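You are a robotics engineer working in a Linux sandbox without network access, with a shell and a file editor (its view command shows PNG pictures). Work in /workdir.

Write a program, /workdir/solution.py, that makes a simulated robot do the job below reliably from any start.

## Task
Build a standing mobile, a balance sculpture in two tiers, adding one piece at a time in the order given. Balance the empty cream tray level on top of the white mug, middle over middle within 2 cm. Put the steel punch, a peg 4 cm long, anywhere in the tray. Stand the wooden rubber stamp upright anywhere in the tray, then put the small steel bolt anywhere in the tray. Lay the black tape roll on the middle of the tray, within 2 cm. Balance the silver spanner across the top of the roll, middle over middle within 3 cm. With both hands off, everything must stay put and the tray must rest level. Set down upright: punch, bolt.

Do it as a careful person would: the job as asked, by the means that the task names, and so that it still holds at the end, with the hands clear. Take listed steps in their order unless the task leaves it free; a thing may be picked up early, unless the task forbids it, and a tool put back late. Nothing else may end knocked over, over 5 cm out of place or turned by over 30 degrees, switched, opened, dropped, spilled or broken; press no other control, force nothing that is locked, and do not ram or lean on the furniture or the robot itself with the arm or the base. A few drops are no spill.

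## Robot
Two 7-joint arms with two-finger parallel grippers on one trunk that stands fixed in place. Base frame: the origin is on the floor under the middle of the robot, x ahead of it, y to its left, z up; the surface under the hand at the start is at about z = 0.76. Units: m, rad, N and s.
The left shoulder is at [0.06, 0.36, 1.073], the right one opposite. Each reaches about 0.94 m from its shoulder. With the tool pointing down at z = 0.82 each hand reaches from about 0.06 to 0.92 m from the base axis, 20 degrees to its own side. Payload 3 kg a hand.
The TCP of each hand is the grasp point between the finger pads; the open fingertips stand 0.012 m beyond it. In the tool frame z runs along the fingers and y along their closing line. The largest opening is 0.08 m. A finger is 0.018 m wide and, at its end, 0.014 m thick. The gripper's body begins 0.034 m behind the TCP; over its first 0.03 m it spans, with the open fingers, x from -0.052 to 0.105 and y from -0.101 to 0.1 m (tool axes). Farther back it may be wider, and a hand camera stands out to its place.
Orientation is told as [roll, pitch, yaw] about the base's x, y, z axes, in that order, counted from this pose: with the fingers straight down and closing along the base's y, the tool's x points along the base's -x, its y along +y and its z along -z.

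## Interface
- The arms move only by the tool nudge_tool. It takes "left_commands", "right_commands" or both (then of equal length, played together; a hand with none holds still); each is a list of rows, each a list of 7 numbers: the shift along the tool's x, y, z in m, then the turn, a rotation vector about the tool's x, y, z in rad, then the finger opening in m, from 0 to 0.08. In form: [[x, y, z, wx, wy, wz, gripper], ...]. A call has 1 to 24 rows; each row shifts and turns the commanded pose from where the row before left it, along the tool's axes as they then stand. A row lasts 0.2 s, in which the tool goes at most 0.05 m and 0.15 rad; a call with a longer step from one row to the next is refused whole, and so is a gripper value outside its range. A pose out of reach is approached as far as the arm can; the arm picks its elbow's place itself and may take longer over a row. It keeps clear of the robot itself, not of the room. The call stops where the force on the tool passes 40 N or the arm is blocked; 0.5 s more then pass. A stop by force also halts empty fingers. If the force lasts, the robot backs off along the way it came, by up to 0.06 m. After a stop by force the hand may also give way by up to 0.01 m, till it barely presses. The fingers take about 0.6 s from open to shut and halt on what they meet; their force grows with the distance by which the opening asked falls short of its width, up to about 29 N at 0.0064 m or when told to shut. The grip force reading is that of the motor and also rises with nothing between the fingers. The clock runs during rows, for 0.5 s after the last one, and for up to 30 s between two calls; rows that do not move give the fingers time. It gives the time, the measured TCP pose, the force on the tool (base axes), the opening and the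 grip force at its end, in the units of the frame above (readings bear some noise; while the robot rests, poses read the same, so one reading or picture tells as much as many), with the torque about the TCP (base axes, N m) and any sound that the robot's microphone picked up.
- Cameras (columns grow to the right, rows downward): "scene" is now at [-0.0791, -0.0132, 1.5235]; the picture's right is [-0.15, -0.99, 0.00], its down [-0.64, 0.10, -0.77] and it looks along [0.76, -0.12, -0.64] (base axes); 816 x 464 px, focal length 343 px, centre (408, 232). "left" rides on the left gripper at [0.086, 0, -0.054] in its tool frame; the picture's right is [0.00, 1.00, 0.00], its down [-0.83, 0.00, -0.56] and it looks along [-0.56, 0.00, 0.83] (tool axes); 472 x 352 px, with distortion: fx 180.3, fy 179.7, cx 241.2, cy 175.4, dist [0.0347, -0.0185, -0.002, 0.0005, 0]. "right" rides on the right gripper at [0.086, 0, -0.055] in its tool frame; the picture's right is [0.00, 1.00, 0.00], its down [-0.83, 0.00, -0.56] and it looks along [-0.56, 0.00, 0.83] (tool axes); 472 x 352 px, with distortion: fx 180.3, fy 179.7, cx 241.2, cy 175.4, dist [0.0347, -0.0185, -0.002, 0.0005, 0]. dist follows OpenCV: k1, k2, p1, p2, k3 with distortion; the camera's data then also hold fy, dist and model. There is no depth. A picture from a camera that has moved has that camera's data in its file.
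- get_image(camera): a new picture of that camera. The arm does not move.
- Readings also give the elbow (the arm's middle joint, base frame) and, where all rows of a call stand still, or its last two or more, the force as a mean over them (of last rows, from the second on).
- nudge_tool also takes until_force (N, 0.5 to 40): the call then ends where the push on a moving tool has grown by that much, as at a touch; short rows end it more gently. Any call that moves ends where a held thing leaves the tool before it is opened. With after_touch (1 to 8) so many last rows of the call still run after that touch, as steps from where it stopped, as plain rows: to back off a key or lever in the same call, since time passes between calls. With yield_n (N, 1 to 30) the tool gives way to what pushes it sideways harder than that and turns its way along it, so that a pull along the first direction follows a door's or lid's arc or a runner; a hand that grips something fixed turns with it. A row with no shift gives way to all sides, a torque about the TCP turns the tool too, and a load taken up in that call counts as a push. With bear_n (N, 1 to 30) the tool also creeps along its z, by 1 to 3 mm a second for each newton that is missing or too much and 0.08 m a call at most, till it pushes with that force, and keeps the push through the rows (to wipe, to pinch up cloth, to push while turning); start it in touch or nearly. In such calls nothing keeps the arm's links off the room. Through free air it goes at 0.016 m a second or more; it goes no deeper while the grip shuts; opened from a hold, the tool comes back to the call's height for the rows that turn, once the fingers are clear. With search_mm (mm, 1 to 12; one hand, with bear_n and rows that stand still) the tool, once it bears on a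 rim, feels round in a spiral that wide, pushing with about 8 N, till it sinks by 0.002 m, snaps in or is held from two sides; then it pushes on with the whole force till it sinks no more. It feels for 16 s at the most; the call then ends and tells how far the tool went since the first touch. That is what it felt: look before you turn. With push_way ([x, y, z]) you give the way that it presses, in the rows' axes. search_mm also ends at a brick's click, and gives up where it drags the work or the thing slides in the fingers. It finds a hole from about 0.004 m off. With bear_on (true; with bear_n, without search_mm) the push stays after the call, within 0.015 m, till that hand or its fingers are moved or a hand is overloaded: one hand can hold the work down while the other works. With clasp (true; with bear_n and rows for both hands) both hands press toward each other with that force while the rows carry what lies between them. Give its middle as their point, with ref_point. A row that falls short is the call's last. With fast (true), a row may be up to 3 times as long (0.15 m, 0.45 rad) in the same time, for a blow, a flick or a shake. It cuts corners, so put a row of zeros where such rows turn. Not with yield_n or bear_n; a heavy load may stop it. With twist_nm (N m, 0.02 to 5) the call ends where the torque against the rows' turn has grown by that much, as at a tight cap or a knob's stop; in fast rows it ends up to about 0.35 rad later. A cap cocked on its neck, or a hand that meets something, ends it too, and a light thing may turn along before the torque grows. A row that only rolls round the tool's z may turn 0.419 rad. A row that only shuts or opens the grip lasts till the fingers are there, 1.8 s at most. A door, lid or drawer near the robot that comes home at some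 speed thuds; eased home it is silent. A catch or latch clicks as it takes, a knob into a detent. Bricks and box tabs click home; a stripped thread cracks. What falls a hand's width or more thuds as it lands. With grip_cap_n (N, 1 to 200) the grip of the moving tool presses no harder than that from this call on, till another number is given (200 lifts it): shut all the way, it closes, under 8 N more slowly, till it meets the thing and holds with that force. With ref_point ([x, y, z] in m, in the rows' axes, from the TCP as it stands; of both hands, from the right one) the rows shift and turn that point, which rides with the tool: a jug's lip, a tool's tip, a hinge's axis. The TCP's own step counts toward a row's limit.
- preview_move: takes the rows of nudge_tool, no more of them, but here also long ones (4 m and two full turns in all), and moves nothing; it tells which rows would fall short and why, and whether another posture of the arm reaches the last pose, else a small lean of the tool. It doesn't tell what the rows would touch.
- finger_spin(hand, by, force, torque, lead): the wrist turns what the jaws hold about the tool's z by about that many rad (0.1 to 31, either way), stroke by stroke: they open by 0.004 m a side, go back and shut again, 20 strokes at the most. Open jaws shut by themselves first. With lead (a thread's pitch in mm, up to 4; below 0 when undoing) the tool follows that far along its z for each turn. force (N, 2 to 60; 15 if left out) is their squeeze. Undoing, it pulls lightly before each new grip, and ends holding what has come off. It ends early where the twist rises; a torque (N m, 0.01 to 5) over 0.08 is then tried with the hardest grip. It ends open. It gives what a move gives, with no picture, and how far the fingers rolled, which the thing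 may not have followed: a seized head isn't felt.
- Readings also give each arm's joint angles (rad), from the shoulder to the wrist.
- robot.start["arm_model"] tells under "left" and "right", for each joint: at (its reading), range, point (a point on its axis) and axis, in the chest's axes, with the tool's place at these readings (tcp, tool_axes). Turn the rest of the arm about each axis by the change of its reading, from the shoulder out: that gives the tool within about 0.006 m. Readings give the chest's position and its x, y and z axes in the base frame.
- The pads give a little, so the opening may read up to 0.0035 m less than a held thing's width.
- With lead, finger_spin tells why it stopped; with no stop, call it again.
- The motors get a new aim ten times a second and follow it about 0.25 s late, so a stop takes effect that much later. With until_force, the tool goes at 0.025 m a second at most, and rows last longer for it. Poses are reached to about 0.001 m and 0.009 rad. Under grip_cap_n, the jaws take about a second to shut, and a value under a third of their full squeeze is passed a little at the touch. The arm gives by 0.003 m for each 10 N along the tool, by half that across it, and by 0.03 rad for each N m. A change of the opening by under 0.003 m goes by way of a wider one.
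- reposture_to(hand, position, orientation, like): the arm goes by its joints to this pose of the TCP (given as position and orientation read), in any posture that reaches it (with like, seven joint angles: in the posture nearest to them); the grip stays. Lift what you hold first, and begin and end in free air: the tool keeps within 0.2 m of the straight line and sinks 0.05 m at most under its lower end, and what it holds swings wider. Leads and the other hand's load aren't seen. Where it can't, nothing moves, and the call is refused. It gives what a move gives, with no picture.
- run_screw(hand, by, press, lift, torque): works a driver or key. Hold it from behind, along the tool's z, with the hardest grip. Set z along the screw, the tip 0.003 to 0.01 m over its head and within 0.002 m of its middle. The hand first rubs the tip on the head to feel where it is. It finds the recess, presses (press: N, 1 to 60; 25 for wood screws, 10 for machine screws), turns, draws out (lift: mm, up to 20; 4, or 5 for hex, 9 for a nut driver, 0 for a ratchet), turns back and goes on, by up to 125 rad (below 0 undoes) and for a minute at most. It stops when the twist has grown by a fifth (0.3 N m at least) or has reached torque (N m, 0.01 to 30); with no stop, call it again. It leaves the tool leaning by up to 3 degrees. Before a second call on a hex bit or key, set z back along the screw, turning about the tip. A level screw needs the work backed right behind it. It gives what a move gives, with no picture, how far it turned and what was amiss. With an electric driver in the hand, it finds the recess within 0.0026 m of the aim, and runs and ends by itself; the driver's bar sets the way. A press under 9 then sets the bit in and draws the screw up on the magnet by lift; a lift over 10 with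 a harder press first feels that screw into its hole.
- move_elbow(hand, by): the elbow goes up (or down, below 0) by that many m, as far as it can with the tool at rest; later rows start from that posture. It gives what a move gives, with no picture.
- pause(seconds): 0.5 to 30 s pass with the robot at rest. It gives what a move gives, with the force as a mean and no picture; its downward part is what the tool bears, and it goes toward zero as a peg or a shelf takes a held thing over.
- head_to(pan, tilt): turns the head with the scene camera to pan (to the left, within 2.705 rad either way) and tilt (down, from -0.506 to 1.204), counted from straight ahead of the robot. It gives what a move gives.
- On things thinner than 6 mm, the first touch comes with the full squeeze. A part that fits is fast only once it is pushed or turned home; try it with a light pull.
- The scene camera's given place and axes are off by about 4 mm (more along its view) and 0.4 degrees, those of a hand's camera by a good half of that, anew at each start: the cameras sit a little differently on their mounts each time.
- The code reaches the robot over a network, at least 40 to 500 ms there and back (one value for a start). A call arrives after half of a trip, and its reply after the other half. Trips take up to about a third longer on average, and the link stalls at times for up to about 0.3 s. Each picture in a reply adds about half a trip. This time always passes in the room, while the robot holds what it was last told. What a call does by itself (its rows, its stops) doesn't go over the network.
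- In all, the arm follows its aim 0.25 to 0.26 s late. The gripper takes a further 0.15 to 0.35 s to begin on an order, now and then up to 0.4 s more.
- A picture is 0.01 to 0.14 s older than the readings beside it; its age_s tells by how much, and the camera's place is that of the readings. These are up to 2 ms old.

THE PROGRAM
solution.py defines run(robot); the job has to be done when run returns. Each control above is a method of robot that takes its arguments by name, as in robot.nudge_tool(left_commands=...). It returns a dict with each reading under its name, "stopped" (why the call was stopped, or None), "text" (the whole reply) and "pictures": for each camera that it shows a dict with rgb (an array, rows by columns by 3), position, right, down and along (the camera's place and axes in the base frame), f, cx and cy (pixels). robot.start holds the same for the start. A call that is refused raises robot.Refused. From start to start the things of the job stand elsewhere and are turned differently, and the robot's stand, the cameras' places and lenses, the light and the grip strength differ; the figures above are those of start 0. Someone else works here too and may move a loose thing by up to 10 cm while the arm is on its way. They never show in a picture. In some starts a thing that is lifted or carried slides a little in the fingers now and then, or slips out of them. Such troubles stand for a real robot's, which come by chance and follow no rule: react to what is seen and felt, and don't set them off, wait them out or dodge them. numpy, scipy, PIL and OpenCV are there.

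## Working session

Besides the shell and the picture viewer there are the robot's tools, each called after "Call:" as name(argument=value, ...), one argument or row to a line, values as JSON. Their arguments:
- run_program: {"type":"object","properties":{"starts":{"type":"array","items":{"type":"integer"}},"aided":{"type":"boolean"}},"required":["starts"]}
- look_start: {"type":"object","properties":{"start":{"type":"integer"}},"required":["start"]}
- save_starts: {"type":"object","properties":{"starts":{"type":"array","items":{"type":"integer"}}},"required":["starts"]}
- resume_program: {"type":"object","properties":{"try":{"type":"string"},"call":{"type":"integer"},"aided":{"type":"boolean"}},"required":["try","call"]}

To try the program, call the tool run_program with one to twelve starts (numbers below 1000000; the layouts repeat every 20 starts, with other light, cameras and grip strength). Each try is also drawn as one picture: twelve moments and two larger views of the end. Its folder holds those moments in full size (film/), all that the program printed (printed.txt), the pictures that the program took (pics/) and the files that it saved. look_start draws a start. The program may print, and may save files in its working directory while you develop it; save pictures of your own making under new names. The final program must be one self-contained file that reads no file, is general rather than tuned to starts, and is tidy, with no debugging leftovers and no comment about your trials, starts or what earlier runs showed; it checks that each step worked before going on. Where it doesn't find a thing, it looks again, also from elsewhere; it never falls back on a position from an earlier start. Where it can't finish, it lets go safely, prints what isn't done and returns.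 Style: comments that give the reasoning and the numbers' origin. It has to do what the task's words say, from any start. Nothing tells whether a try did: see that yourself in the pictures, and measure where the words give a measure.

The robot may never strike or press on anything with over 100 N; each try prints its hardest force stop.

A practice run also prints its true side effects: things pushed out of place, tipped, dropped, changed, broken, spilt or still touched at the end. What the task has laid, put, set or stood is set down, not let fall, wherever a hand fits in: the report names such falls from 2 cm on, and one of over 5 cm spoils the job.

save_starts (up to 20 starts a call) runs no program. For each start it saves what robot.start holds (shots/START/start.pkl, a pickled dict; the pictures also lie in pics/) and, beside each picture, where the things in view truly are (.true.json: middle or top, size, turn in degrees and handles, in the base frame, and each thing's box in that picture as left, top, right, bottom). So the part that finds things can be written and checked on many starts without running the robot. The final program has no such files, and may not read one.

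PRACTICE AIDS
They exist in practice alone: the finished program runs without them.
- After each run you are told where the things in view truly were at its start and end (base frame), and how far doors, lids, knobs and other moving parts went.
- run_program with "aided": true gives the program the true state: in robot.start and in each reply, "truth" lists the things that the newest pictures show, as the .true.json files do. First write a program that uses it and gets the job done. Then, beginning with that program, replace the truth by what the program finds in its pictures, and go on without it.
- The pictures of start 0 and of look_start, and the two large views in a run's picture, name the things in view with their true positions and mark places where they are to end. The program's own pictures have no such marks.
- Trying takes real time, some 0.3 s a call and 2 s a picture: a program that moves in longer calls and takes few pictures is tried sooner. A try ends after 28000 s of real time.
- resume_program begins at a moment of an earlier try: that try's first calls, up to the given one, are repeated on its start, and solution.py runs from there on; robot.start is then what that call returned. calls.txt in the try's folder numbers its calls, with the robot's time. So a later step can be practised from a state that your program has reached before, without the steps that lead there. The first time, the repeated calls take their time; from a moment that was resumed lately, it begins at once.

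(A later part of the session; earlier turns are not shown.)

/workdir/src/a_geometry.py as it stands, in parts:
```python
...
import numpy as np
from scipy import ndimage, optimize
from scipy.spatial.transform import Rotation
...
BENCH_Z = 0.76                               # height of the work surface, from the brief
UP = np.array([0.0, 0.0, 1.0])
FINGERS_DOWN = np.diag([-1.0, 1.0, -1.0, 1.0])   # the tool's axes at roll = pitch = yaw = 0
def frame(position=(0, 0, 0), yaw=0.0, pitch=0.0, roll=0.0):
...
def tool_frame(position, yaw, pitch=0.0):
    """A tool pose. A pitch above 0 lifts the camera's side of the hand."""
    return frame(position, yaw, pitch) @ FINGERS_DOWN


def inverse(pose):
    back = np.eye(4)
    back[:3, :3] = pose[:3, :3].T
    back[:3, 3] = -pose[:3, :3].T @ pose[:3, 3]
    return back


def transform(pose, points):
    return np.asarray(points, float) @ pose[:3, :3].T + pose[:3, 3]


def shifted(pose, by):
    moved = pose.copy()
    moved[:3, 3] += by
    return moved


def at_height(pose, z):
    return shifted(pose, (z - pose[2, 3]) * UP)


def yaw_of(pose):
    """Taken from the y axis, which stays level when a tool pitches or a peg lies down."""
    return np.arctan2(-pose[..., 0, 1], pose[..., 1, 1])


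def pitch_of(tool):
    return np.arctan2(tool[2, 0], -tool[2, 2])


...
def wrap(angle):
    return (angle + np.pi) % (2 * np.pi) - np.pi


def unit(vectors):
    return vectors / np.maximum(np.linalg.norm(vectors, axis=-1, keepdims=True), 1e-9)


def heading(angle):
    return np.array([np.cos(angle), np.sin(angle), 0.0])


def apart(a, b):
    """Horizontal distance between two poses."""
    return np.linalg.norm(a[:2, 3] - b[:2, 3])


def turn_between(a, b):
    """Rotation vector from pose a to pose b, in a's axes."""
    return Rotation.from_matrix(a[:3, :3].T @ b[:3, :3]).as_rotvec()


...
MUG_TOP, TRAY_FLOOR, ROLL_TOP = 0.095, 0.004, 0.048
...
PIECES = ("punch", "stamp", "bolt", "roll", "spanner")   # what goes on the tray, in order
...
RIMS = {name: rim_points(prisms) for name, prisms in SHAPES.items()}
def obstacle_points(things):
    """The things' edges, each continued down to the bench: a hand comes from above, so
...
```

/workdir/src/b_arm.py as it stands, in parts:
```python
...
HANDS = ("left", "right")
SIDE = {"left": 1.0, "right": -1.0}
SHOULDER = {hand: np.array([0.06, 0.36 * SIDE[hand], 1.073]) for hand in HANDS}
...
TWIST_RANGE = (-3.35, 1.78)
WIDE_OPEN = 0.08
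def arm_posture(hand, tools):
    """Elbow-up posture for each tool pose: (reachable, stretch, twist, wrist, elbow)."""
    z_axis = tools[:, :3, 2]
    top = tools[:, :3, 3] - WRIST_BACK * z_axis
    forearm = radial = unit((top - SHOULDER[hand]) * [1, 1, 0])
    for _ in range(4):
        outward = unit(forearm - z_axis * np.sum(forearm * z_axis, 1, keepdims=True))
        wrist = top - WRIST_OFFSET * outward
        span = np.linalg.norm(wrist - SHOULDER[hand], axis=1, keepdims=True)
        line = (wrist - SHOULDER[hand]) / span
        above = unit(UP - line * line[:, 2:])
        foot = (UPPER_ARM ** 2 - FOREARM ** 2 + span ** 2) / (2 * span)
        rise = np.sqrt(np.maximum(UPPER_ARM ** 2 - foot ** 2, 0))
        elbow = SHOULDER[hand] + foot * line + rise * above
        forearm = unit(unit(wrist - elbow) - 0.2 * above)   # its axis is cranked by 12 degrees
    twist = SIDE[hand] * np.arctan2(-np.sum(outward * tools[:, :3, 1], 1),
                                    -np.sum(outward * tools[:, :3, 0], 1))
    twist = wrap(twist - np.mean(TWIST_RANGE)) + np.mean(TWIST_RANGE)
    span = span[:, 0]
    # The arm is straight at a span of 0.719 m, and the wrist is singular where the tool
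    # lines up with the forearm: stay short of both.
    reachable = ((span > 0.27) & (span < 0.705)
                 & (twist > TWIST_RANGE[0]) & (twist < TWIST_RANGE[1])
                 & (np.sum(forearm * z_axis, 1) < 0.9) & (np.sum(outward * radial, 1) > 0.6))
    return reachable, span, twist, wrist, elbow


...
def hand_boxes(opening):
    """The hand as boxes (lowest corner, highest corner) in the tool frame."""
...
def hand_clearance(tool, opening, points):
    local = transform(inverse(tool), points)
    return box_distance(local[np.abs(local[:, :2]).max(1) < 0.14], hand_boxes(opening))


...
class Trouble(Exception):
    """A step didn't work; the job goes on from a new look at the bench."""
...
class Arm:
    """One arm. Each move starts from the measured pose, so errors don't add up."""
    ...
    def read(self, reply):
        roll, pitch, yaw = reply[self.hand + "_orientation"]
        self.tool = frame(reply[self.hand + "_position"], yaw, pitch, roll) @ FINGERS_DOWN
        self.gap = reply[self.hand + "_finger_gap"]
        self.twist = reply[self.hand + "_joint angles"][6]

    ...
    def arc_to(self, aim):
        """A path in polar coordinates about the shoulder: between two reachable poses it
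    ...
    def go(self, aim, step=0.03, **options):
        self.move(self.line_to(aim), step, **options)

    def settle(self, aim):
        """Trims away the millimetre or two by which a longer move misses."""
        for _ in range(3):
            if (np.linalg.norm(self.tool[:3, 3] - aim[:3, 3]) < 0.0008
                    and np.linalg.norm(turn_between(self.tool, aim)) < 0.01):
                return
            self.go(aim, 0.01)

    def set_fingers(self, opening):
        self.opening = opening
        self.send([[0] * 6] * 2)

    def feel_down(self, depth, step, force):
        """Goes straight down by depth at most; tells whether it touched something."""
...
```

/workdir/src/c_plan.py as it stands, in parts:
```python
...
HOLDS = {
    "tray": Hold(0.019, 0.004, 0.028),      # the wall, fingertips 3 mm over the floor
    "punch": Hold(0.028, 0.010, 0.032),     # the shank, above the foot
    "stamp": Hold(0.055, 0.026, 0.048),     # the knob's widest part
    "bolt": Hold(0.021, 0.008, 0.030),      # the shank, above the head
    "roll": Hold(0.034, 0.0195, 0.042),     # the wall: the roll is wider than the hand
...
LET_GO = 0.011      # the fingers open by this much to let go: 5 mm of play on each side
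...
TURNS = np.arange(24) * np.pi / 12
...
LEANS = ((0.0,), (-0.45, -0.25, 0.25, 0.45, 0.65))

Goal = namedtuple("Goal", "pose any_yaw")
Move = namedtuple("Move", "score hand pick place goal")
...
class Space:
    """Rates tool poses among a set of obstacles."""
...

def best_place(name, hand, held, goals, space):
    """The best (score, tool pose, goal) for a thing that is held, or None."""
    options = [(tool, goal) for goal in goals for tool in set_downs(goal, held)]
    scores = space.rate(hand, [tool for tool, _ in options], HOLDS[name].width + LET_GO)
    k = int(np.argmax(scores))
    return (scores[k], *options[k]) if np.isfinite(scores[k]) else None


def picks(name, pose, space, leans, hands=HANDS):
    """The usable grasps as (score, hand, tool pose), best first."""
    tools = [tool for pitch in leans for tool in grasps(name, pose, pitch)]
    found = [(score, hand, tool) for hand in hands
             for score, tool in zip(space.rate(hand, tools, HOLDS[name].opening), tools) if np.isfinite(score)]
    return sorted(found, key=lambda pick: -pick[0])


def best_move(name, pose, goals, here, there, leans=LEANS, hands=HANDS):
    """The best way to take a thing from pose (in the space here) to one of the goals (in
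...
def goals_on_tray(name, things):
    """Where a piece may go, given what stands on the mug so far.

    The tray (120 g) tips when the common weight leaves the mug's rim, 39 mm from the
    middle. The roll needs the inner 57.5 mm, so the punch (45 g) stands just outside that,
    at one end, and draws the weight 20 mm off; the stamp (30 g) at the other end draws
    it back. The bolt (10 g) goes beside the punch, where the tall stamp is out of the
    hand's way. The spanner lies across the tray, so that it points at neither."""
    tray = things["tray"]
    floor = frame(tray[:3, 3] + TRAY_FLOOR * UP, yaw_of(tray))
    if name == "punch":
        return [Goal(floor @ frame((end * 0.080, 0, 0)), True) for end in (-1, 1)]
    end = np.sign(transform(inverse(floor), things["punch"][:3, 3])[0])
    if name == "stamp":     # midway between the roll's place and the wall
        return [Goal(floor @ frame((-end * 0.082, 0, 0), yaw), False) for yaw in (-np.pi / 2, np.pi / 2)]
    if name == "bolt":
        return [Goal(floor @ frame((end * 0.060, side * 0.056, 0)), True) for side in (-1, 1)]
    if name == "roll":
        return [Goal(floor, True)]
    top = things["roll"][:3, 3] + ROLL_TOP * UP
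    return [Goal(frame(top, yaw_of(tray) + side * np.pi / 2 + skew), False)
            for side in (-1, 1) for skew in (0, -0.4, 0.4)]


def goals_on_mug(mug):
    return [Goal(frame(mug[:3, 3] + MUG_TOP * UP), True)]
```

View /workdir/view/a.png

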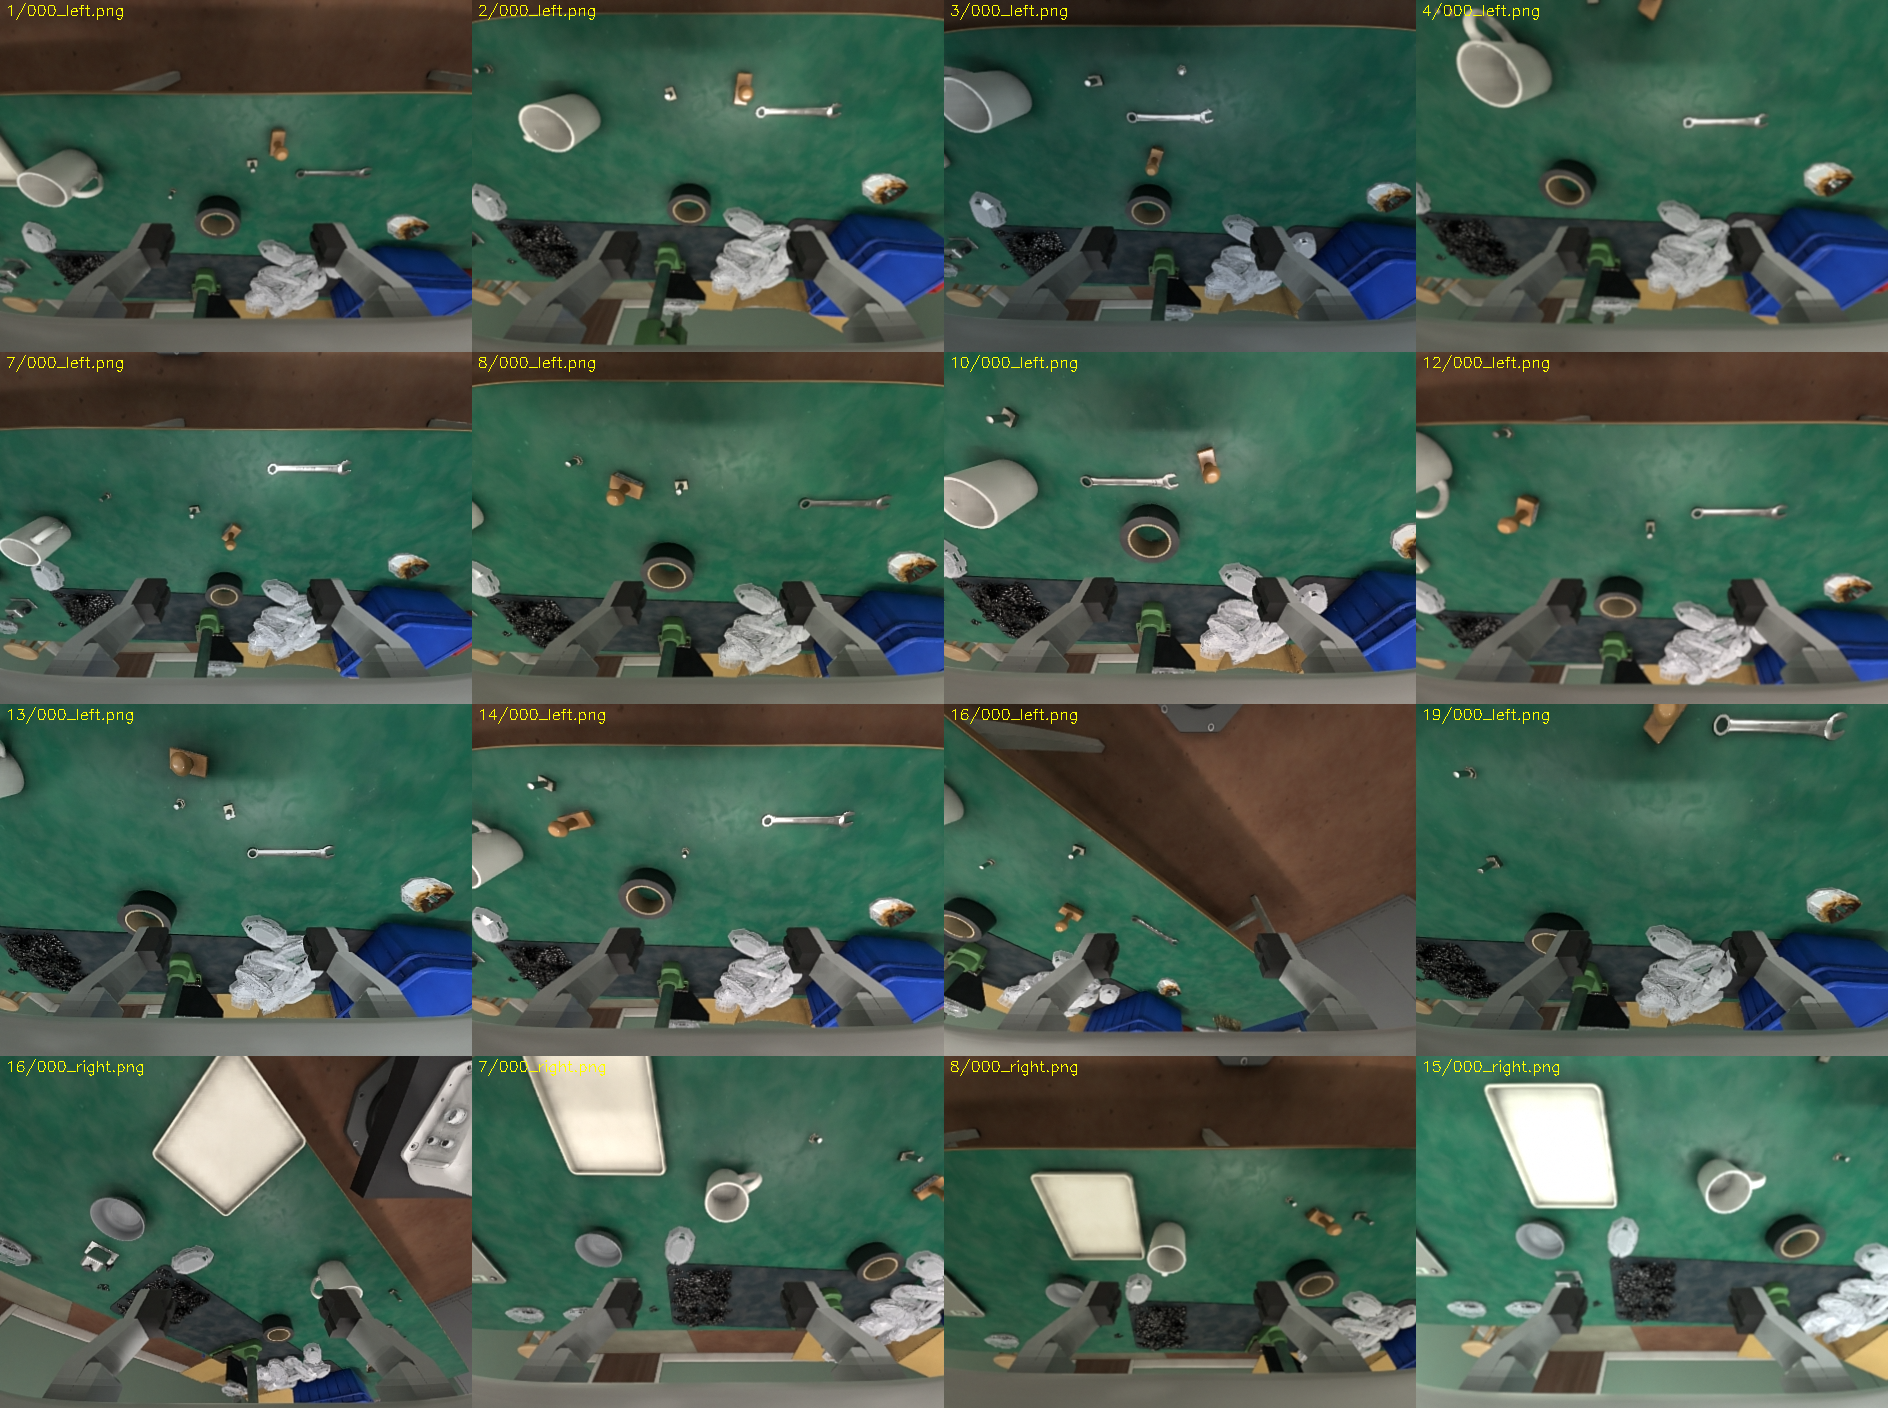

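```bash
cd /workdir/src; cat > d_view.py <<'EOF'
# --------------------------------------------------------------------------------------
# Pictures.
# --------------------------------------------------------------------------------------

class View:
    """One picture with its camera; arm is the arm that carries the camera, if any."""

    def __init__(self, picture, arm=None):
        self.rgb = np.asarray(picture["rgb"], np.float32)
        self.eye = np.array(picture["position"], float)
        self.axes = np.array([picture[key] for key in ("right", "down", "along")], float)
        self.focal = np.array([picture["f"], picture.get("fy", picture["f"])])
        self.centre = np.array([picture["cx"], picture["cy"]])
        self.lens = np.array(picture.get("dist", np.zeros(5)), float)
        self.size = np.array(self.rgb.shape[1::-1])
        self.tool, self.gap = (arm.tool, arm.gap) if arm else (None, None)

    def project(self, points):
        """Pixels of points; those behind the camera or far out of view come out as -1000."""
        local = (points - self.eye) @ self.axes.T
        depth = np.maximum(local[..., 2], 1e-3)
        x, y = local[..., 0] / depth, local[..., 1] / depth
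        k1, k2, p1, p2, k3 = self.lens
        r2 = np.minimum(x * x + y * y, 4.0)
        radial = 1 + r2 * (k1 + r2 * (k2 + r2 * k3))
        pixels = np.stack([x * radial + 2 * p1 * x * y + p2 * (r2 + 2 * x * x),
                           y * radial + p1 * (r2 + 2 * y * y) + 2 * p2 * x * y], -1) * self.focal + self.centre
        pixels[r2 >= 3.6] = -1000
        return pixels

    def inside(self, pixels, margin=2):
        return np.all((pixels > margin) & (pixels < self.size - 1 - margin), -1)

    @staticmethod
    def sample(image, pixels):
        flat = np.asarray(pixels, np.float32).reshape(-1, 2)
        padded = np.pad(flat, ((0, -len(flat) % 1024), (0, 0))).reshape(-1, 1024, 2)
        values = cv2.remap(image, padded, None, cv2.INTER_LINEAR, borderMode=cv2.BORDER_REPLICATE)
        return values.reshape(-1, *image.shape[2:])[:len(flat)].reshape(pixels.shape[:-1] + image.shape[2:])


class Bench:
    """Which parts of the bench have been seen bare, on a 5 mm grid."""

    CELL, CORNER, SHAPE = 0.005, np.array([-0.4, -1.3]), (320, 520)

    def __init__(self):
        grid = np.indices(self.SHAPE).transpose(1, 2, 0) * self.CELL + self.CORNER
        self.grid = np.dstack([grid, np.full(self.SHAPE, BENCH_Z)])
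        self.bare = np.zeros(self.SHAPE, bool)
        self.distance = np.zeros(self.SHAPE)

    def add(self, view):
        pixels = view.project(self.grid)
        red, green, blue = cv2.GaussianBlur(view.rgb, (0, 0), 1.0).transpose(2, 0, 1)
        is_green = ((green > 1.25 * red + 4) & (green > blue)).astype(np.float32)
        self.bare |= view.inside(pixels) & (view.sample(is_green, pixels) > 0.9)
        self.distance = ndimage.distance_transform_edt(self.bare) * self.CELL

    def room(self, points):
        """How far it is from each point to anything that isn't bare bench."""
        cells = np.round((np.reshape(points, (-1, 3))[:, :2] - self.CORNER) / self.CELL).astype(int)
        cells = np.clip(cells, 0, np.array(self.SHAPE) - 1)
        return self.distance[cells[:, 0], cells[:, 1]]


EOF
cat > x_aided.py <<'EOF'
import pickle
TRUE_NAMES={'sample tray':'tray','mug':'mug','spare punch':'punch','rubber stamp':'stamp','cover bolt':'bolt','duct tape':'roll','spanner':'spanner'}
def true_poses(truth):
    out={}
    for t in truth:
        if 'centre' not in t or t['name'] not in TRUE_NAMES: continue
        n=TRUE_NAMES[t['name']];yaw=np.radians(t['yaw']);c=np.array(t['centre'])
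        c[2]-=t['size'][2]/2
        if n=='spanner': c[2]+=0.0005
        if abs(c[2]-0.76)<0.0011: c[2]=0.76
        if n=='mug': c-=0.019*heading(yaw)
        if n=='tray': yaw+=np.pi/2
        out[n]=(frame(c,yaw),t['tilt'])
    return out
class Tap:
    """Records pictures with truth, and reports things that move while not held."""
    def __init__(s,robot):
        s.robot=robot;s.start=robot.start;s.Refused=robot.Refused;s.log=[];s.last=robot.start;s.prev={};s.tag='start';s.n=0
        for c,p in robot.start['pictures'].items(): s.keep(c,p,robot.start)
    def keep(s,c,p,r):
        s.log.append(dict(cam=c,tag=s.tag,n=s.n,pic={k:(v if k!='rgb' else cv2.imencode('.png',np.asarray(v))[1]) for k,v in p.items()},truth=r.get('truth'),read={k:v for k,v in s.last.items() if k not in('pictures','truth','text')}))
    def __getattr__(s,name):
        f=getattr(s.robot,name)
        def call(**kw):
            r=f(**kw);s.n+=1
            if 'time' in r: s.last=r
            for c,p in (r.get('pictures') or {}).items(): s.keep(c,p,r)
            extra=[l for l in r['text'].split('\n') if not l.startswith(('left_','right_','chest','time','head pan','left joints','right joints','stops so far'))]
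            if name!='get_image' and extra: print('   [%d] %s'%(s.n,extra))
            if r.get('truth'):
                cur=true_poses(r['truth'])
                for n,(p,tilt) in cur.items():
                    held=[h for h in HANDS if np.linalg.norm(np.array(s.last[h+'_position'])-p[:3,3])<0.13 and s.last[h+'_grip_force']>3]
                    if held:
                        h=held[0];ro,pi,ya=s.last[h+'_orientation']
                        p=inverse(frame(s.last[h+'_position'],ya,pi,ro))@p
                    if n in s.prev and s.prev[n][2]==held and s.prev[n][3]==(s.last['left_position'] if 0 else 0):
                        q,tq=s.prev[n][:2]
                        if (np.linalg.norm(q[:3,3]-p[:3,3])>0.0026 or abs(tq-tilt)>2 or abs(wrap(yaw_of(q)-yaw_of(p)))>0.07) and (not held or n==getattr(s,'load',None)):
                            print('   [%d] TRUTH %s %s moved by %s mm, yaw %.0f, tilt %s->%s t=%.1f L%s R%s'%(s.n,n,'in hand' if held else '',np.round((p[:3,3]-q[:3,3])*1000),np.degrees(wrap(yaw_of(p)-yaw_of(q))),tq,tilt,s.last['time'],s.last['left_position'],s.last['right_position']))
                    s.prev[n]=(p,tilt,held,0)
                s.truth=cur
            return r
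        return call
    def save(s): pickle.dump(s.log,open('log.pkl','wb'))
EOF
cat > e_job0.py <<'EOF'
class Job:
    def __init__(self, robot):
        self.robot = robot
        self.arms = {hand: Arm(robot, hand) for hand in HANDS}
        self.bench, self.things, self.built = Bench(), {}, ["mug"]
        for camera, picture in robot.start["pictures"].items():
            self.bench.add(View(picture, self.arms.get(camera)))
        self.things = {n: p for n, (p, t) in true_poses(robot.start["truth"]).items()}

    def look(self, camera, tag):
        self.robot.tag = tag
        reply = self.robot.get_image(camera=camera)
        view = View(reply["pictures"][camera], self.arms.get(camera))
        self.seen = true_poses(reply["truth"])
        for n, (p, t) in self.seen.items():
            self.things[n] = p
            if t > 10: print("TILTED", n, t)
        self.bench.add(view)
        return view

    def space(self, without=(), things=None):
        things = self.things if things is None else things
        return Space({n: p for n, p in things.items() if n not in without}, self.bench)

    def travel(self, arm, aim, load=None, held=None, step=0.04):
        points = obstacle_points({n: p for n, p in self.things.items() if n != load})
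        path = arm.arc_to(aim)
        marks = np.linspace(0, 1, 21)
        body = np.array([c for box in hand_boxes(arm.opening) for c in itertools.product(*box.T)])
        if load:
            body = np.vstack([body, transform(held, RIMS[load])])
        needs = []
        for s in marks:
            tool = path(s)
            own = transform(tool, body)
            radius = np.linalg.norm(own[:, :2] - tool[:2, 3], axis=1).max() + 0.04
            near = np.linalg.norm(points[:, :2] - tool[:2, 3], axis=1) < radius
            needs.append(points[near, 2].max(initial=BENCH_Z + 0.01) + 0.025 + tool[2, 3] - own[:, 2].min())
        if apart(arm.tool, aim) < 0.02 and np.linalg.norm(turn_between(arm.tool, aim)) < 0.1:
            return arm.go(aim, step)
        z = max(needs)
        z0, z1 = max(z, arm.tool[2, 3]), max(z, aim[2, 3])
        if z0 > arm.tool[2, 3] + 0.002:
            arm.go(at_height(arm.tool, z0), 0.03)
        arm.move(arm.arc_to(at_height(aim, z1)), step)
        if z1 > aim[2, 3] + 0.002:
            arm.go(aim, 0.03)

    def park(self, hand):
        arm = self.arms[hand]
        azimuth = SIDE[hand] * 1.0
        aim = tool_frame(SHOULDER[hand] + 0.45 * heading(azimuth), azimuth)
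        if apart(arm.tool, aim) > 0.03:
            arm.opening = WIDE_OPEN
            self.travel(arm, aim, step=0.048)

    def use(self, hand):
        self.park(HANDS[hand == "left"])
        return self.arms[hand]

    def survey(self):
        for hand in HANDS:
            arm = self.use(hand)
            for azimuth in (0.2, -0.5):
                azimuth *= SIDE[hand]
                self.travel(arm, tool_frame(SHOULDER[hand] + 0.56 * heading(azimuth) - 0.03 * UP, azimuth, 0.3), step=0.048)
                self.look(hand, "survey")
        self.park("right")
        self.robot.head_to(pan=float(np.arctan2(*self.things["mug"][1::-1, 3])), tilt=0.85)
        self.look("scene", "survey")

    def future(self, name):
        """The things as they will stand when it is this piece's turn."""
        things = dict(self.things)
        for earlier in ("tray",) + PIECES[:PIECES.index(name)]:
            if earlier in self.built:
                continue
            if earlier == "tray":
                things["tray"] = self.planned_tray
            else:
                things[earlier] = goals_on_tray(earlier, things)[0].pose
        return things

    def goals(self, name, things=None):
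        things = self.things if things is None else things
        return goals_on_mug(things["mug"]) if name == "tray" else goals_on_tray(name, things)

    def spot_for(self, name):
        """A move to a free spot from which the piece can later go straight on the tray."""
        now, later = self.space([name]), self.future(name)
        then = self.space([name], later)
        pose = self.things[name]
        radius = np.linalg.norm(RIMS[name][:, :2], axis=1).max()
        spots = self.bench.grid[::6, ::6].reshape(-1, 3)
        spots = spots[self.bench.room(spots) > radius + 0.03]
        others = np.vstack([now.points, then.points])
        hands = {hand for _, hand, _ in picks(name, pose, now, sum(LEANS, ()))}
        goals = self.goals(name, later)
        finishers = [hand for hand in HANDS if np.linalg.norm(goals[0].pose[:2, 3] - SHOULDER[hand][:2]) < 0.84]
        def within(hands):
            return np.any([np.abs(np.linalg.norm(spots[:, :2] - SHOULDER[h][:2], axis=1) - 0.565) < 0.2 for h in hands] + [np.zeros(len(spots), bool)], 0)
        spots = spots[within(hands) & within(finishers)]
        room = np.array([np.linalg.norm(others[:, :2] - spot[:2], axis=1).min() for spot in spots]) - radius
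        cost = np.linalg.norm(spots - pose[:3, 3], axis=1) + 4 * np.maximum(0.11 - room, 0)
        found = []
        for k in np.argsort(cost)[:60]:
            if room[k] < 0.03:
                continue
            first = best_move(name, pose, [Goal(frame(spots[k]), True)], now, now)
            if first:
                landed = first.place @ inverse(first.pick) @ pose
                second = best_move(name, landed, goals, then, then, LEANS[:1])
                if second:
                    found.append((min(first.score, second.score) + 0.3 * (first.score + second.score) - 0.02 * cost[k], spots[k]))
                    if len(found) == 6:
                        break
        if not found:
            raise Trouble(f"no free spot for the {name}")
        return [Goal(frame(max(found, key=lambda f: f[0])[1]), True)]

    def transfer(self, name, goals):
        hold = HOLDS[name]
        tall = RIMS[name][:, 2].max()
        for attempt in range(4):
            pose = self.things[name]
            space = self.space([name])
            move = best_move(name, pose, goals(), space, space)
            if not move:
                raise Trouble(f"no way to move the {name}")
            print(name, move.hand, "score %.4f" % move.score, "pick", np.round(move.pick[:3, 3], 3), "yaw %.0f pitch %.0f" % (np.degrees(yaw_of(move.pick)), np.degrees(pitch_of(move.pick))), "place", np.round(move.place[:3, 3], 3), "yaw %.0f" % np.degrees(yaw_of(move.place)))
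            arm = self.use(move.hand)
            arm.opening = WIDE_OPEN
            self.travel(arm, at_height(move.pick, BENCH_Z + (0.17 if name == "tray" else tall + 0.085)), step=0.048)
            self.look(arm.hand, "hover " + name)
            if apart(pose, self.things[name]) > 0.008:
                continue
            arm.opening = hold.opening
            pick = self.things[name] @ inverse(pose) @ move.pick
            arm.go(at_height(pick, BENCH_Z + tall + 0.025), 0.025)
            arm.settle(at_height(pick, BENCH_Z + tall + 0.025))
            self.look(arm.hand, "near " + name)
            if apart(pose, self.things[name]) > 0.008:
                continue
            break
        arm.go(pick, 0.01, until_force=5)
        arm.settle(pick)
        self.robot.load = name
        arm.set_fingers(0.0)
        print("gap", arm.gap)
        self.look(arm.hand, "gripped " + name)
        arm.go(shifted(arm.tool, 0.025 * UP), 0.01)
        self.look(arm.hand, "lifted " + name)
        held = inverse(arm.tool) @ self.things[name]
        space = self.space([name])
        _, place, goal = best_place(name, arm.hand, held, goals(), space)
        self.travel(arm, shifted(place, 0.06 * UP), name, held, 0.03)
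        self.look(arm.hand, "over " + name)
        if name == "tray":
            self.look("scene", "over " + name)
        held = inverse(arm.tool) @ self.things[name]
        _, place2, goal = best_place(name, arm.hand, held, goals(), space)
        if apart(place, place2) > 0.02 or abs(wrap(yaw_of(place) - yaw_of(place2))) > 0.1:
            print("re-aim")
            self.travel(arm, shifted(place2, 0.06 * UP), name, held, 0.03)
        place = place2
        arm.go(shifted(place, 0.012 * UP), 0.015)
        arm.settle(shifted(place, 0.012 * UP))
        self.look(arm.hand, "low " + name)
        touched = arm.feel_down(0.018, 0.001, 0.6)
        print("touch", touched, np.round((arm.tool[:3, 3] - place[:3, 3]) * 1000, 1), "gap", arm.gap)
        arm.set_fingers(arm.gap + LET_GO)
        self.robot.load = None
        arm.go(at_height(arm.tool, goal.pose[2, 3] + tall + 0.03), 0.012)
        arm.opening = WIDE_OPEN
        arm.go(at_height(arm.tool, goal.pose[2, 3] + (0.17 if name == "tray" else max(tall + 0.085, 0.12))), 0.03)
        self.look(arm.hand, "after " + name)
        print("placed", name, "off by", np.round((self.things[name][:3, 3] - goal.pose[:3, 3]) * 1000, 1), "tilt", self.seen.get(name, (0, None))[1])

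    def clear_way(self):
        space = self.space(["tray"])
        move = best_move("tray", self.things["tray"], self.goals("tray"), space, space)
        self.planned_tray = move.place @ inverse(move.pick) @ self.things["tray"]
        for name in PIECES:
            later = self.future(name)
            then = self.space([name], later)
            if not [p for p in picks(name, later[name], then, LEANS[0]) if p[0] > 0.012]:
                if picks(name, later[name], self.space([name], {n: p for n, p in later.items() if n != "tray"}), LEANS[0]) or hand_clearance(later[name] @ FINGERS_DOWN, 0, obstacle_points({"tray": later["tray"]})) < 0.1:
                    print("clearing", name)
                    goals = self.spot_for(name)
                    self.transfer(name, lambda: goals)

    def add(self, name):
        for attempt in range(5):
            try:
                if name == "tray":
                    self.clear_way()
                space = self.space([name])
                if not best_move(name, self.things[name], self.goals(name), space, space, LEANS[:1]):
                    print("relay", name)
                    goals = self.spot_for(name)
                    self.transfer(name, lambda: goals)
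                self.transfer(name, lambda: self.goals(name))
                self.built.append(name)
                return True
            except Trouble as trouble:
                print("TROUBLE", trouble)
                for arm in self.arms.values():
                    if arm.opening == 0:
                        self.look(arm.hand, "trouble " + name)
                        self.robot.pause(seconds=1.5)
                        self.look(arm.hand, "trouble " + name)
                        print(arm.gap, self.seen.get(name))
                        arm.set_fingers(0.03)
                        self.robot.load = None
                        arm.go(at_height(arm.tool, 1.0))
                        self.look(arm.hand, "trouble " + name)
                self.look("scene", "trouble " + name)
                if name in self.seen and self.seen[name][1] > 10:
                    return False
        return False

    def work(self):
        self.survey()
        for name in ("tray",) + PIECES:
            if not self.add(name):
                break
        for hand in HANDS:
            self.park(hand)
        self.look("scene", "end")
        print("END", {n: (np.round((p[:3, 3] - self.things["mug"][:3, 3]) * 1000).tolist(), t) for n, (p, t) in self.seen.items()})


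def run(robot):
    tap = Tap(robot)
    try:
        Job(tap).work()
    finally:
        tap.save()
EOF
cat a_geometry.py b_arm.py c_plan.py d_view.py x_aided.py e_job0.py > ../solution.py
cd ..; cat > dev/fake.py <<'EOF'
# kinematic stand-in for the robot, to test planning offline
import sys,pickle,json,time,numpy as np
sys.path.insert(0,'/workdir')
import solution as S
from scipy.spatial.transform import Rotation as Rot
class Fake:
    class Refused(Exception): pass
    def __init__(s,i):
        s.start=pickle.load(open(f'/workdir/shots/{i}/start.pkl','rb'))
        s.T={t['name']:t for t in json.load(open(f'/workdir/shots/{i}/pics/000_scene.true.json'))['things'] if 'centre' in t and t['name'] in S.TRUE_NAMES}
        s.start['truth']=[dict(t) for t in s.T.values()]
        s.r={k:v for k,v in s.start.items() if k!='pictures'};s.held={};s.calls=0
        s.tool={h:S.Arm(s,h).tool for h in S.HANDS};s.g={h:0.08 for h in S.HANDS}
    def reply(s):
        for h in S.HANDS:
            t=s.tool[h];s.r[h+'_position']=np.round(t[:3,3],4).tolist()
            s.r[h+'_orientation']=Rot.from_matrix((t@S.FINGERS_DOWN)[:3,:3]).as_euler('xyz').tolist()
            s.r[h+'_joint angles']=[0]*6+[S.arm_posture(h,t[None])[2][0]];s.r[h+'_finger_gap']=max(s.g[h],0.01)
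        s.r['truth']=[dict(t) for t in s.T.values()];s.r['text']='';s.r['stopped']=None;s.calls+=1
        return dict(s.r)
    def nudge_tool(s,until_force=None,**kw):
        (k,rows),=kw.items();h=k.split('_')[0]
        assert len(rows)<=24
        for w in rows:
            assert np.linalg.norm(w[:3])<=0.05 and np.linalg.norm(w[3:6])<=0.15,w
            d=np.eye(4);d[:3,3]=w[:3];d[:3,:3]=Rot.from_rotvec(w[3:6]).as_matrix()
            if until_force==0.6: d[:3,3]*=12/18
            old=s.tool[h];s.tool[h]=old@d
            p=S.arm_posture(h,s.tool[h][None])
            if p[1][0]>0.716: print('  !! stretched',h,p[1])
            if w[6]==0 and h not in s.held:
                s.held[h]=min(s.T,key=lambda n:abs(np.linalg.norm(np.array(s.T[n]['centre'][:2])-old[:2,3])-{'sample tray':0.093,'duct tape':0.048}.get(n,0)))
            if w[6]>0: s.held.pop(h,None)
            s.g[h]=w[6]
            if h in s.held:
                t=s.T[s.held[h]];M=s.tool[h]@S.inverse(old)
                t['centre']=S.transform(M,t['centre']).tolist();t['yaw']+=np.degrees(S.yaw_of(M))
        return s.reply()
    def get_image(s,camera):
        r=s.reply();r['pictures']={camera:s.start['pictures'][camera]};return r
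    def head_to(s,**k): return s.reply()
    def pause(s,**k): return s.reply()
if __name__=='__main__':
    import io,contextlib
    for i in map(int,sys.argv[1:]):
        f=Fake(i);t=time.time();buf=io.StringIO()
        with contextlib.redirect_stdout(buf):
            try: S.Job(S.Tap(f)).work()
            except Exception as e:
                import traceback;print(traceback.format_exc())
        print('==',i,'calls',f.calls,'%.1fs'%(time.time()-t))
        print('\n'.join(l for l in buf.getvalue().split('\n') if not l.startswith(('gap','touch','placed','   [','END')) and l))
EOF
python3 dev/fake.py 0 8 10
```

```text
== 0 calls 205 11.6s
clearing bolt
bolt right score 0.0341 pick [ 0.553 -0.096  0.781] yaw 60 pitch 0 place [0.5   0.17  0.781] yaw 60
tray right score 0.0321 pick [ 0.605 -0.185  0.779] yaw -0 pitch 0 place [0.566 0.036 0.874] yaw 60
relay punch
punch left score 0.0129 pick [0.61  0.329 0.788] yaw 105 pitch 26 place [0.68  0.41  0.788] yaw -15
punch left score 0.0234 pick [0.68  0.41  0.788] yaw -120 pitch 0 place [ 0.606 -0.08   0.887] yaw -120
stamp left score 0.0338 pick [0.635 0.277 0.815] yaw -131 pitch 0 place [0.687 0.06  0.914] yaw -120
bolt right score 0.0219 pick [0.5   0.17  0.781] yaw -0 pitch 0 place [ 0.568 -0.035  0.88 ] yaw -15
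roll left score 0.0232 pick [0.799 0.188 0.794] yaw 45 pitch 0 place [ 0.67  -0.052  0.893] yaw -150
relay spanner
spanner left score 0.0273 pick [0.503 0.381 0.775] yaw 90 pitch 14 place [0.65  0.47  0.775] yaw -15
spanner left score 0.0157 pick [0.65  0.47  0.774] yaw -15 pitch 0 place [ 0.646 -0.011  0.921] yaw -7
== 8 calls 185 9.8s
tray right score 0.0320 pick [ 0.592 -0.559  0.779] yaw -0 pitch 0 place [ 0.661 -0.394  0.874] yaw 15
punch right score 0.0192 pick [0.585 0.134 0.788] yaw 135 pitch 0 place [ 0.715 -0.283  0.887] yaw 15
stamp right score 0.0339 pick [0.586 0.04  0.815] yaw -26 pitch 0 place [ 0.558 -0.325  0.914] yaw 15
bolt right score 0.0221 pick [ 0.546 -0.036  0.781] yaw 90 pitch 0 place [ 0.681 -0.234  0.88 ] yaw 105
relay roll
roll left score 0.0341 pick [0.739 0.065 0.794] yaw -60 pitch 0 place [ 0.669 -0.004  0.794] yaw -60
roll right score 0.0255 pick [ 0.722 -0.026  0.794] yaw 15 pitch 0 place [ 0.671 -0.338  0.893] yaw 45
relay spanner
spanner left score 0.0308 pick [0.622 0.441 0.774] yaw -90 pitch 0 place [ 0.71  -0.04   0.774] yaw -60
spanner right score 0.0156 pick [ 0.71  -0.04   0.774] yaw 120 pitch 0 place [ 0.637 -0.304  0.92 ] yaw 82
== 10 calls 42 3.3s
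clearing punch
punch left score 0.0229 pick [ 0.606 -0.098  0.788] yaw -30 pitch 0 place [ 0.56  -0.01   0.788] yaw -60
clearing spanner
TROUBLE no free spot for the spanner
clearing spanner
TROUBLE no free spot for the spanner
clearing spanner
TROUBLE no free spot for the spanner
clearing spanner
TROUBLE no free spot for the spanner
clearing spanner
TROUBLE no free spot for the spanner
```

```bash
cd /workdir/src; python3 - <<'EOF'
import re
s=open('b_arm.py').read()
s=s.replace("""        forearm = unit(unit(wrist - elbow) - 0.2 * above)   # its axis is cranked by 12 degrees
""","""        # The wrist's offset continues the forearm; where that points along the tool, the
        # arm keeps the offset radial by swinging its elbow.
        forearm = unit(wrist - elbow) + 0.3 * radial
""")
s=s.replace("""    # The arm is straight at a span of 0.719 m, and the wrist is singular where the tool
    # lines up with the forearm: stay short of both.
    reachable = ((span > 0.27) & (span < 0.705)
                 & (twist > TWIST_RANGE[0]) & (twist < TWIST_RANGE[1])
                 & (np.sum(forearm * z_axis, 1) < 0.9) & (np.sum(outward * radial, 1) > 0.6))
""","""    # From shoulder to wrist the arm spans 0.719 m when straight and about 0.25 m when folded.
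    reachable = ((span > 0.27) & (span < 0.705) & (np.sum(outward * radial, 1) > 0.6)
                 & (twist > TWIST_RANGE[0]) & (twist < TWIST_RANGE[1]))
""")
open('b_arm.py','w').write(s)
s=open('c_plan.py').read()
s=s.replace('''Goal = namedtuple("Goal", "pose any_yaw")''','''Goal = namedtuple("Goal", "pose any_yaw cost", defaults=(0.0,))''')
s=s.replace("""HOLDS[name].width + LET_GO)
    k =""","""HOLDS[name].width + LET_GO)
    scores = scores - [goal.cost for _, goal in options]
    k =""")
s=s.replace("""    return [Goal(frame(top, yaw_of(tray) + side * np.pi / 2 + skew), False)
""","""    return [Goal(frame(top, yaw_of(tray) + side * np.pi / 2 + skew), False, 0.005 * abs(skew))
""")
s=s[:s.index("def goals_on_mug")]+'''def goals_on_mug(mug):
    """Where the tray may go: best with both its ends equally far from the nearer shoulder."""
    dx, dy = min((mug[:2, 3] - SHOULDER[hand][:2] for hand in HANDS), key=np.linalg.norm)
    return [Goal(frame(mug[:3, 3] + MUG_TOP * UP, np.arctan2(dy, dx) + yaw), False, 0.004 * abs(np.cos(yaw)))
            for yaw in TURNS]


'''
open('c_plan.py','w').write(s)
s=open('e_job0.py').read()
a=s.index("    def spot_for");b=s.index("    def transfer")
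s=s[:a]+'''    def spot_for(self, name):
        """A free spot from which the piece can later go straight on the tray."""
        now, later = self.space([name]), self.future(name)
        then = self.space([name], later)
        pose, goals = self.things[name], self.goals(name, later)
        takers = {hand for _, hand, _ in picks(name, pose, now, sum(LEANS, ()))}
        givers = {hand for hand in HANDS if apart(goals[0].pose, frame(SHOULDER[hand])) < 0.84}
        spots = self.bench.grid[::6, ::6].reshape(-1, 3)
        spots = spots[self.bench.room(spots) > 0.03]
        for hands in (takers, givers):
            radii = np.array([np.linalg.norm((spots - SHOULDER[hand])[:, :2], axis=1) for hand in hands])
            spots = spots[np.any((radii > 0.37) & (radii < 0.78), 0)] if hands else spots[:0]
        neighbours = spatial.cKDTree(np.vstack([now.points, then.points])[:, :2])
        long = name == "spanner"
        reach = np.linalg.norm(RIMS[name][:, :2], axis=1).max()
        footprint = RIMS[name][::8] if long else reach * np.array([heading(a) for a in TURNS] + [np.zeros(3)])
        options = []
        for spot, yaw in itertools.product(spots, TURNS[::3] if long else [0]):
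            points = transform(frame(spot, yaw), footprint)
            room = neighbours.query(points[:, :2])[0].min()
            if room > 0.03 and self.bench.room(points).min() > 0.025:
                cost = np.linalg.norm(spot - pose[:3, 3]) + 4 * max(0.11 - room, 0)
                options.append((cost, Goal(frame(spot, yaw), not long)))
        found = []
        for cost, goal in sorted(options, key=lambda option: option[0])[:150]:
            first = best_move(name, pose, [goal], now, now)
            second = first and best_move(name, first.place @ inverse(first.pick) @ pose, goals, then, then, LEANS[:1])
            if second:
                found.append((min(first.score, second.score) + 0.3 * (first.score + second.score) - 0.02 * cost, goal))
                if len(found) == 8:
                    break
        if not found:
            raise Trouble(f"no free spot for the {name}")
        return [max(found, key=lambda f: f[0])[1]]

'''+s[b:]
open('e_job0.py','w').write(s)
s=open('a_geometry.py').read()
s=s.replace("import ndimage, optimize","import ndimage, optimize, spatial")
open('a_geometry.py','w').write(s)
EOF
cat a_geometry.py b_arm.py c_plan.py d_view.py x_aided.py e_job0.py > ../solution.py; cd ..; (python3 dev/fake.py 0 1 2 3 4 5 6 7 8 9 > /tmp/a.txt & python3 dev/fake.py 10 11 12 13 14 15 16 17 18 19 > /tmp/b.txt; wait); cat /tmp/a.txt /tmp/b.txt | awk '/^==/{printf "\n%s: ",$0;next} /score/{printf "%s(%s %s%s) ",$1,substr($2,1,1),$4,($0~/pitch -?0 /?"":" P");next}{printf "[%s] ",$0}'
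```

```text
== 0 calls 186 14.4s: [clearing bolt] bolt(r 0.0333) tray(r 0.0317) [relay punch] punch(l 0.0132 P) punch(l 0.0233) stamp(l 0.0306) bolt(r 0.0224) roll(l 0.0213) spanner(l 0.0138) 
== 1 calls 207 19.2s: [clearing bolt] bolt(l 0.0284) tray(r 0.0305) [relay punch] punch(l 0.0212 P) punch(l 0.0217) [relay stamp] stamp(l 0.0349) stamp(r 0.0338) bolt(r 0.0226) roll(l 0.0213) spanner(l 0.0140) 
== 2 calls 167 8.8s: [clearing bolt] bolt(r 0.0336) tray(r 0.0306) punch(l 0.0213) stamp(l 0.0341) bolt(r 0.0226) roll(l 0.0226) spanner(l 0.0145) [re-aim] 
== 3 calls 164 10.2s: [clearing punch] punch(l 0.0334) tray(r 0.0328) punch(l 0.0228) stamp(l 0.0340) bolt(r 0.0227) roll(r 0.0216) spanner(r 0.0153) 
== 4 calls 189 11.2s: [clearing punch] punch(l 0.0249) [clearing bolt] bolt(r 0.0320) tray(r 0.0310) punch(l 0.0222) stamp(r 0.0251) bolt(l 0.0227) roll(l 0.0222) spanner(l 0.0147) 
== 5 calls 140 8.8s: tray(r 0.0310) punch(r 0.0218) stamp(l 0.0341) bolt(l 0.0227) roll(l 0.0209) spanner(l 0.0149) 
== 6 calls 186 12.2s: [clearing stamp] stamp(l 0.0349) [clearing bolt] bolt(r 0.0231) tray(r 0.0305) punch(l 0.0232) stamp(r 0.0335) bolt(r 0.0224) roll(l 0.0213) spanner(l 0.0149) [re-aim] 
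== 7 calls 189 19.0s: tray(r 0.0307) punch(r 0.0233) stamp(l 0.0326) bolt(r 0.0181) [relay roll] roll(l 0.0256 P) roll(r 0.0204) [relay spanner] spanner(l 0.0322) spanner(r 0.0140) 
== 8 calls 182 9.3s: tray(r 0.0315) punch(r 0.0193) stamp(r 0.0336) bolt(r 0.0228) [relay roll] roll(l 0.0340) roll(r 0.0244) [relay spanner] spanner(l 0.0334) spanner(r 0.0142) 
== 9 calls 164 9.1s: [clearing bolt] bolt(l 0.0190) tray(r 0.0326) punch(l 0.0218) stamp(l 0.0305) bolt(l 0.0224) roll(l 0.0253) spanner(l 0.0139) 
== 10 calls 211 11.0s: [clearing punch] punch(l 0.0229) tray(r 0.0314) punch(l 0.0218) [relay stamp] stamp(l 0.0349) stamp(r 0.0337) bolt(r 0.0224) roll(l 0.0182 P) [relay spanner] spanner(l 0.0255) spanner(r 0.0149) 
== 11 calls 184 13.3s: tray(r 0.0312) [relay punch] punch(l 0.0207 P) punch(l 0.0215) [relay stamp] stamp(l 0.0348) stamp(r 0.0340) bolt(r 0.0219) roll(r 0.0242) spanner(l 0.0135) [re-aim] 
== 12 calls 186 12.5s: [clearing stamp] stamp(l 0.0344) [clearing bolt] bolt(l 0.0328) tray(r 0.0314) punch(l 0.0231) stamp(l 0.0344) bolt(r 0.0226) roll(l 0.0208) spanner(l 0.0142) 
== 13 calls 140 8.4s: tray(r 0.0306) punch(l 0.0238) stamp(l 0.0345) bolt(l 0.0223) roll(l 0.0226) spanner(l 0.0149) 
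== 14 calls 209 17.4s: [clearing punch] punch(l 0.0200 P) tray(r 0.0307) punch(l 0.0233) [relay stamp] stamp(l 0.0306) stamp(r 0.0338) bolt(r 0.0218) roll(r 0.0242) [relay spanner] spanner(l 0.0325) spanner(r 0.0150) 
== 15 calls 187 10.3s: tray(r 0.0312) punch(l 0.0224) [relay stamp] stamp(l 0.0349) stamp(r 0.0341) bolt(r 0.0228) roll(l 0.0207 P) [relay spanner] spanner(l 0.0309) spanner(r 0.0145) 
== 16 calls 163 9.0s: [clearing bolt] bolt(r 0.0225) tray(r 0.0305) punch(r 0.0159 P) stamp(r 0.0285) bolt(r 0.0224) roll(r 0.0251) spanner(r 0.0116 P) 
== 17 calls 187 9.8s: [clearing stamp] stamp(l 0.0344) [clearing spanner] spanner(l 0.0307) tray(r 0.0317) punch(l 0.0247) stamp(l 0.0346) bolt(r 0.0227) roll(l 0.0259) spanner(l 0.0147) [re-aim] 
== 18 calls 170 12.7s: [clearing bolt] bolt(l 0.0333) tray(r 0.0305) punch(l 0.0182) stamp(r 0.0337) bolt(r 0.0231) roll(l 0.0216) spanner(r 0.0149) 
== 19 calls 185 12.7s: [clearing bolt] bolt(r 0.0337) tray(r 0.0328) punch(l 0.0235) stamp(l 0.0336) bolt(r 0.0228) [relay roll] roll(l 0.0203 P) roll(l 0.0255) spanner(l 0.0137) 
```

```bash
cd /workdir/src; python3 - <<'EOF'
s=open('e_job0.py').read()
s=s.replace("""        _, place2, goal = best_place(name, arm.hand, held, goals(), space)
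""","""        _, place2, goal = best_place(name, arm.hand, held, goals(), space, place)
""").replace("_, place, goal = best_place(name, arm.hand, held, goals(), space)","_, place, goal = best_place(name, arm.hand, held, goals(), space, move.place)")
open('e_job0.py','w').write(s)
s=open('c_plan.py').read()
s=s.replace("def best_place(name, hand, held, goals, space):","def best_place(name, hand, held, goals, space, like=None):")
s=s.replace("""    k = int(np.argmax(scores))
""","""    if like is not None:
        scores -= [0.02 * min(abs(wrap(yaw_of(tool) - yaw_of(like))) + 10 * apart(tool, like), 0.3) for tool, _ in options]
    k = int(np.argmax(scores))
""")
open('c_plan.py','w').write(s)
EOF
cat a_geometry.py b_arm.py c_plan.py d_view.py x_aided.py e_job0.py > ../solution.py
```

```text
(no output)
```

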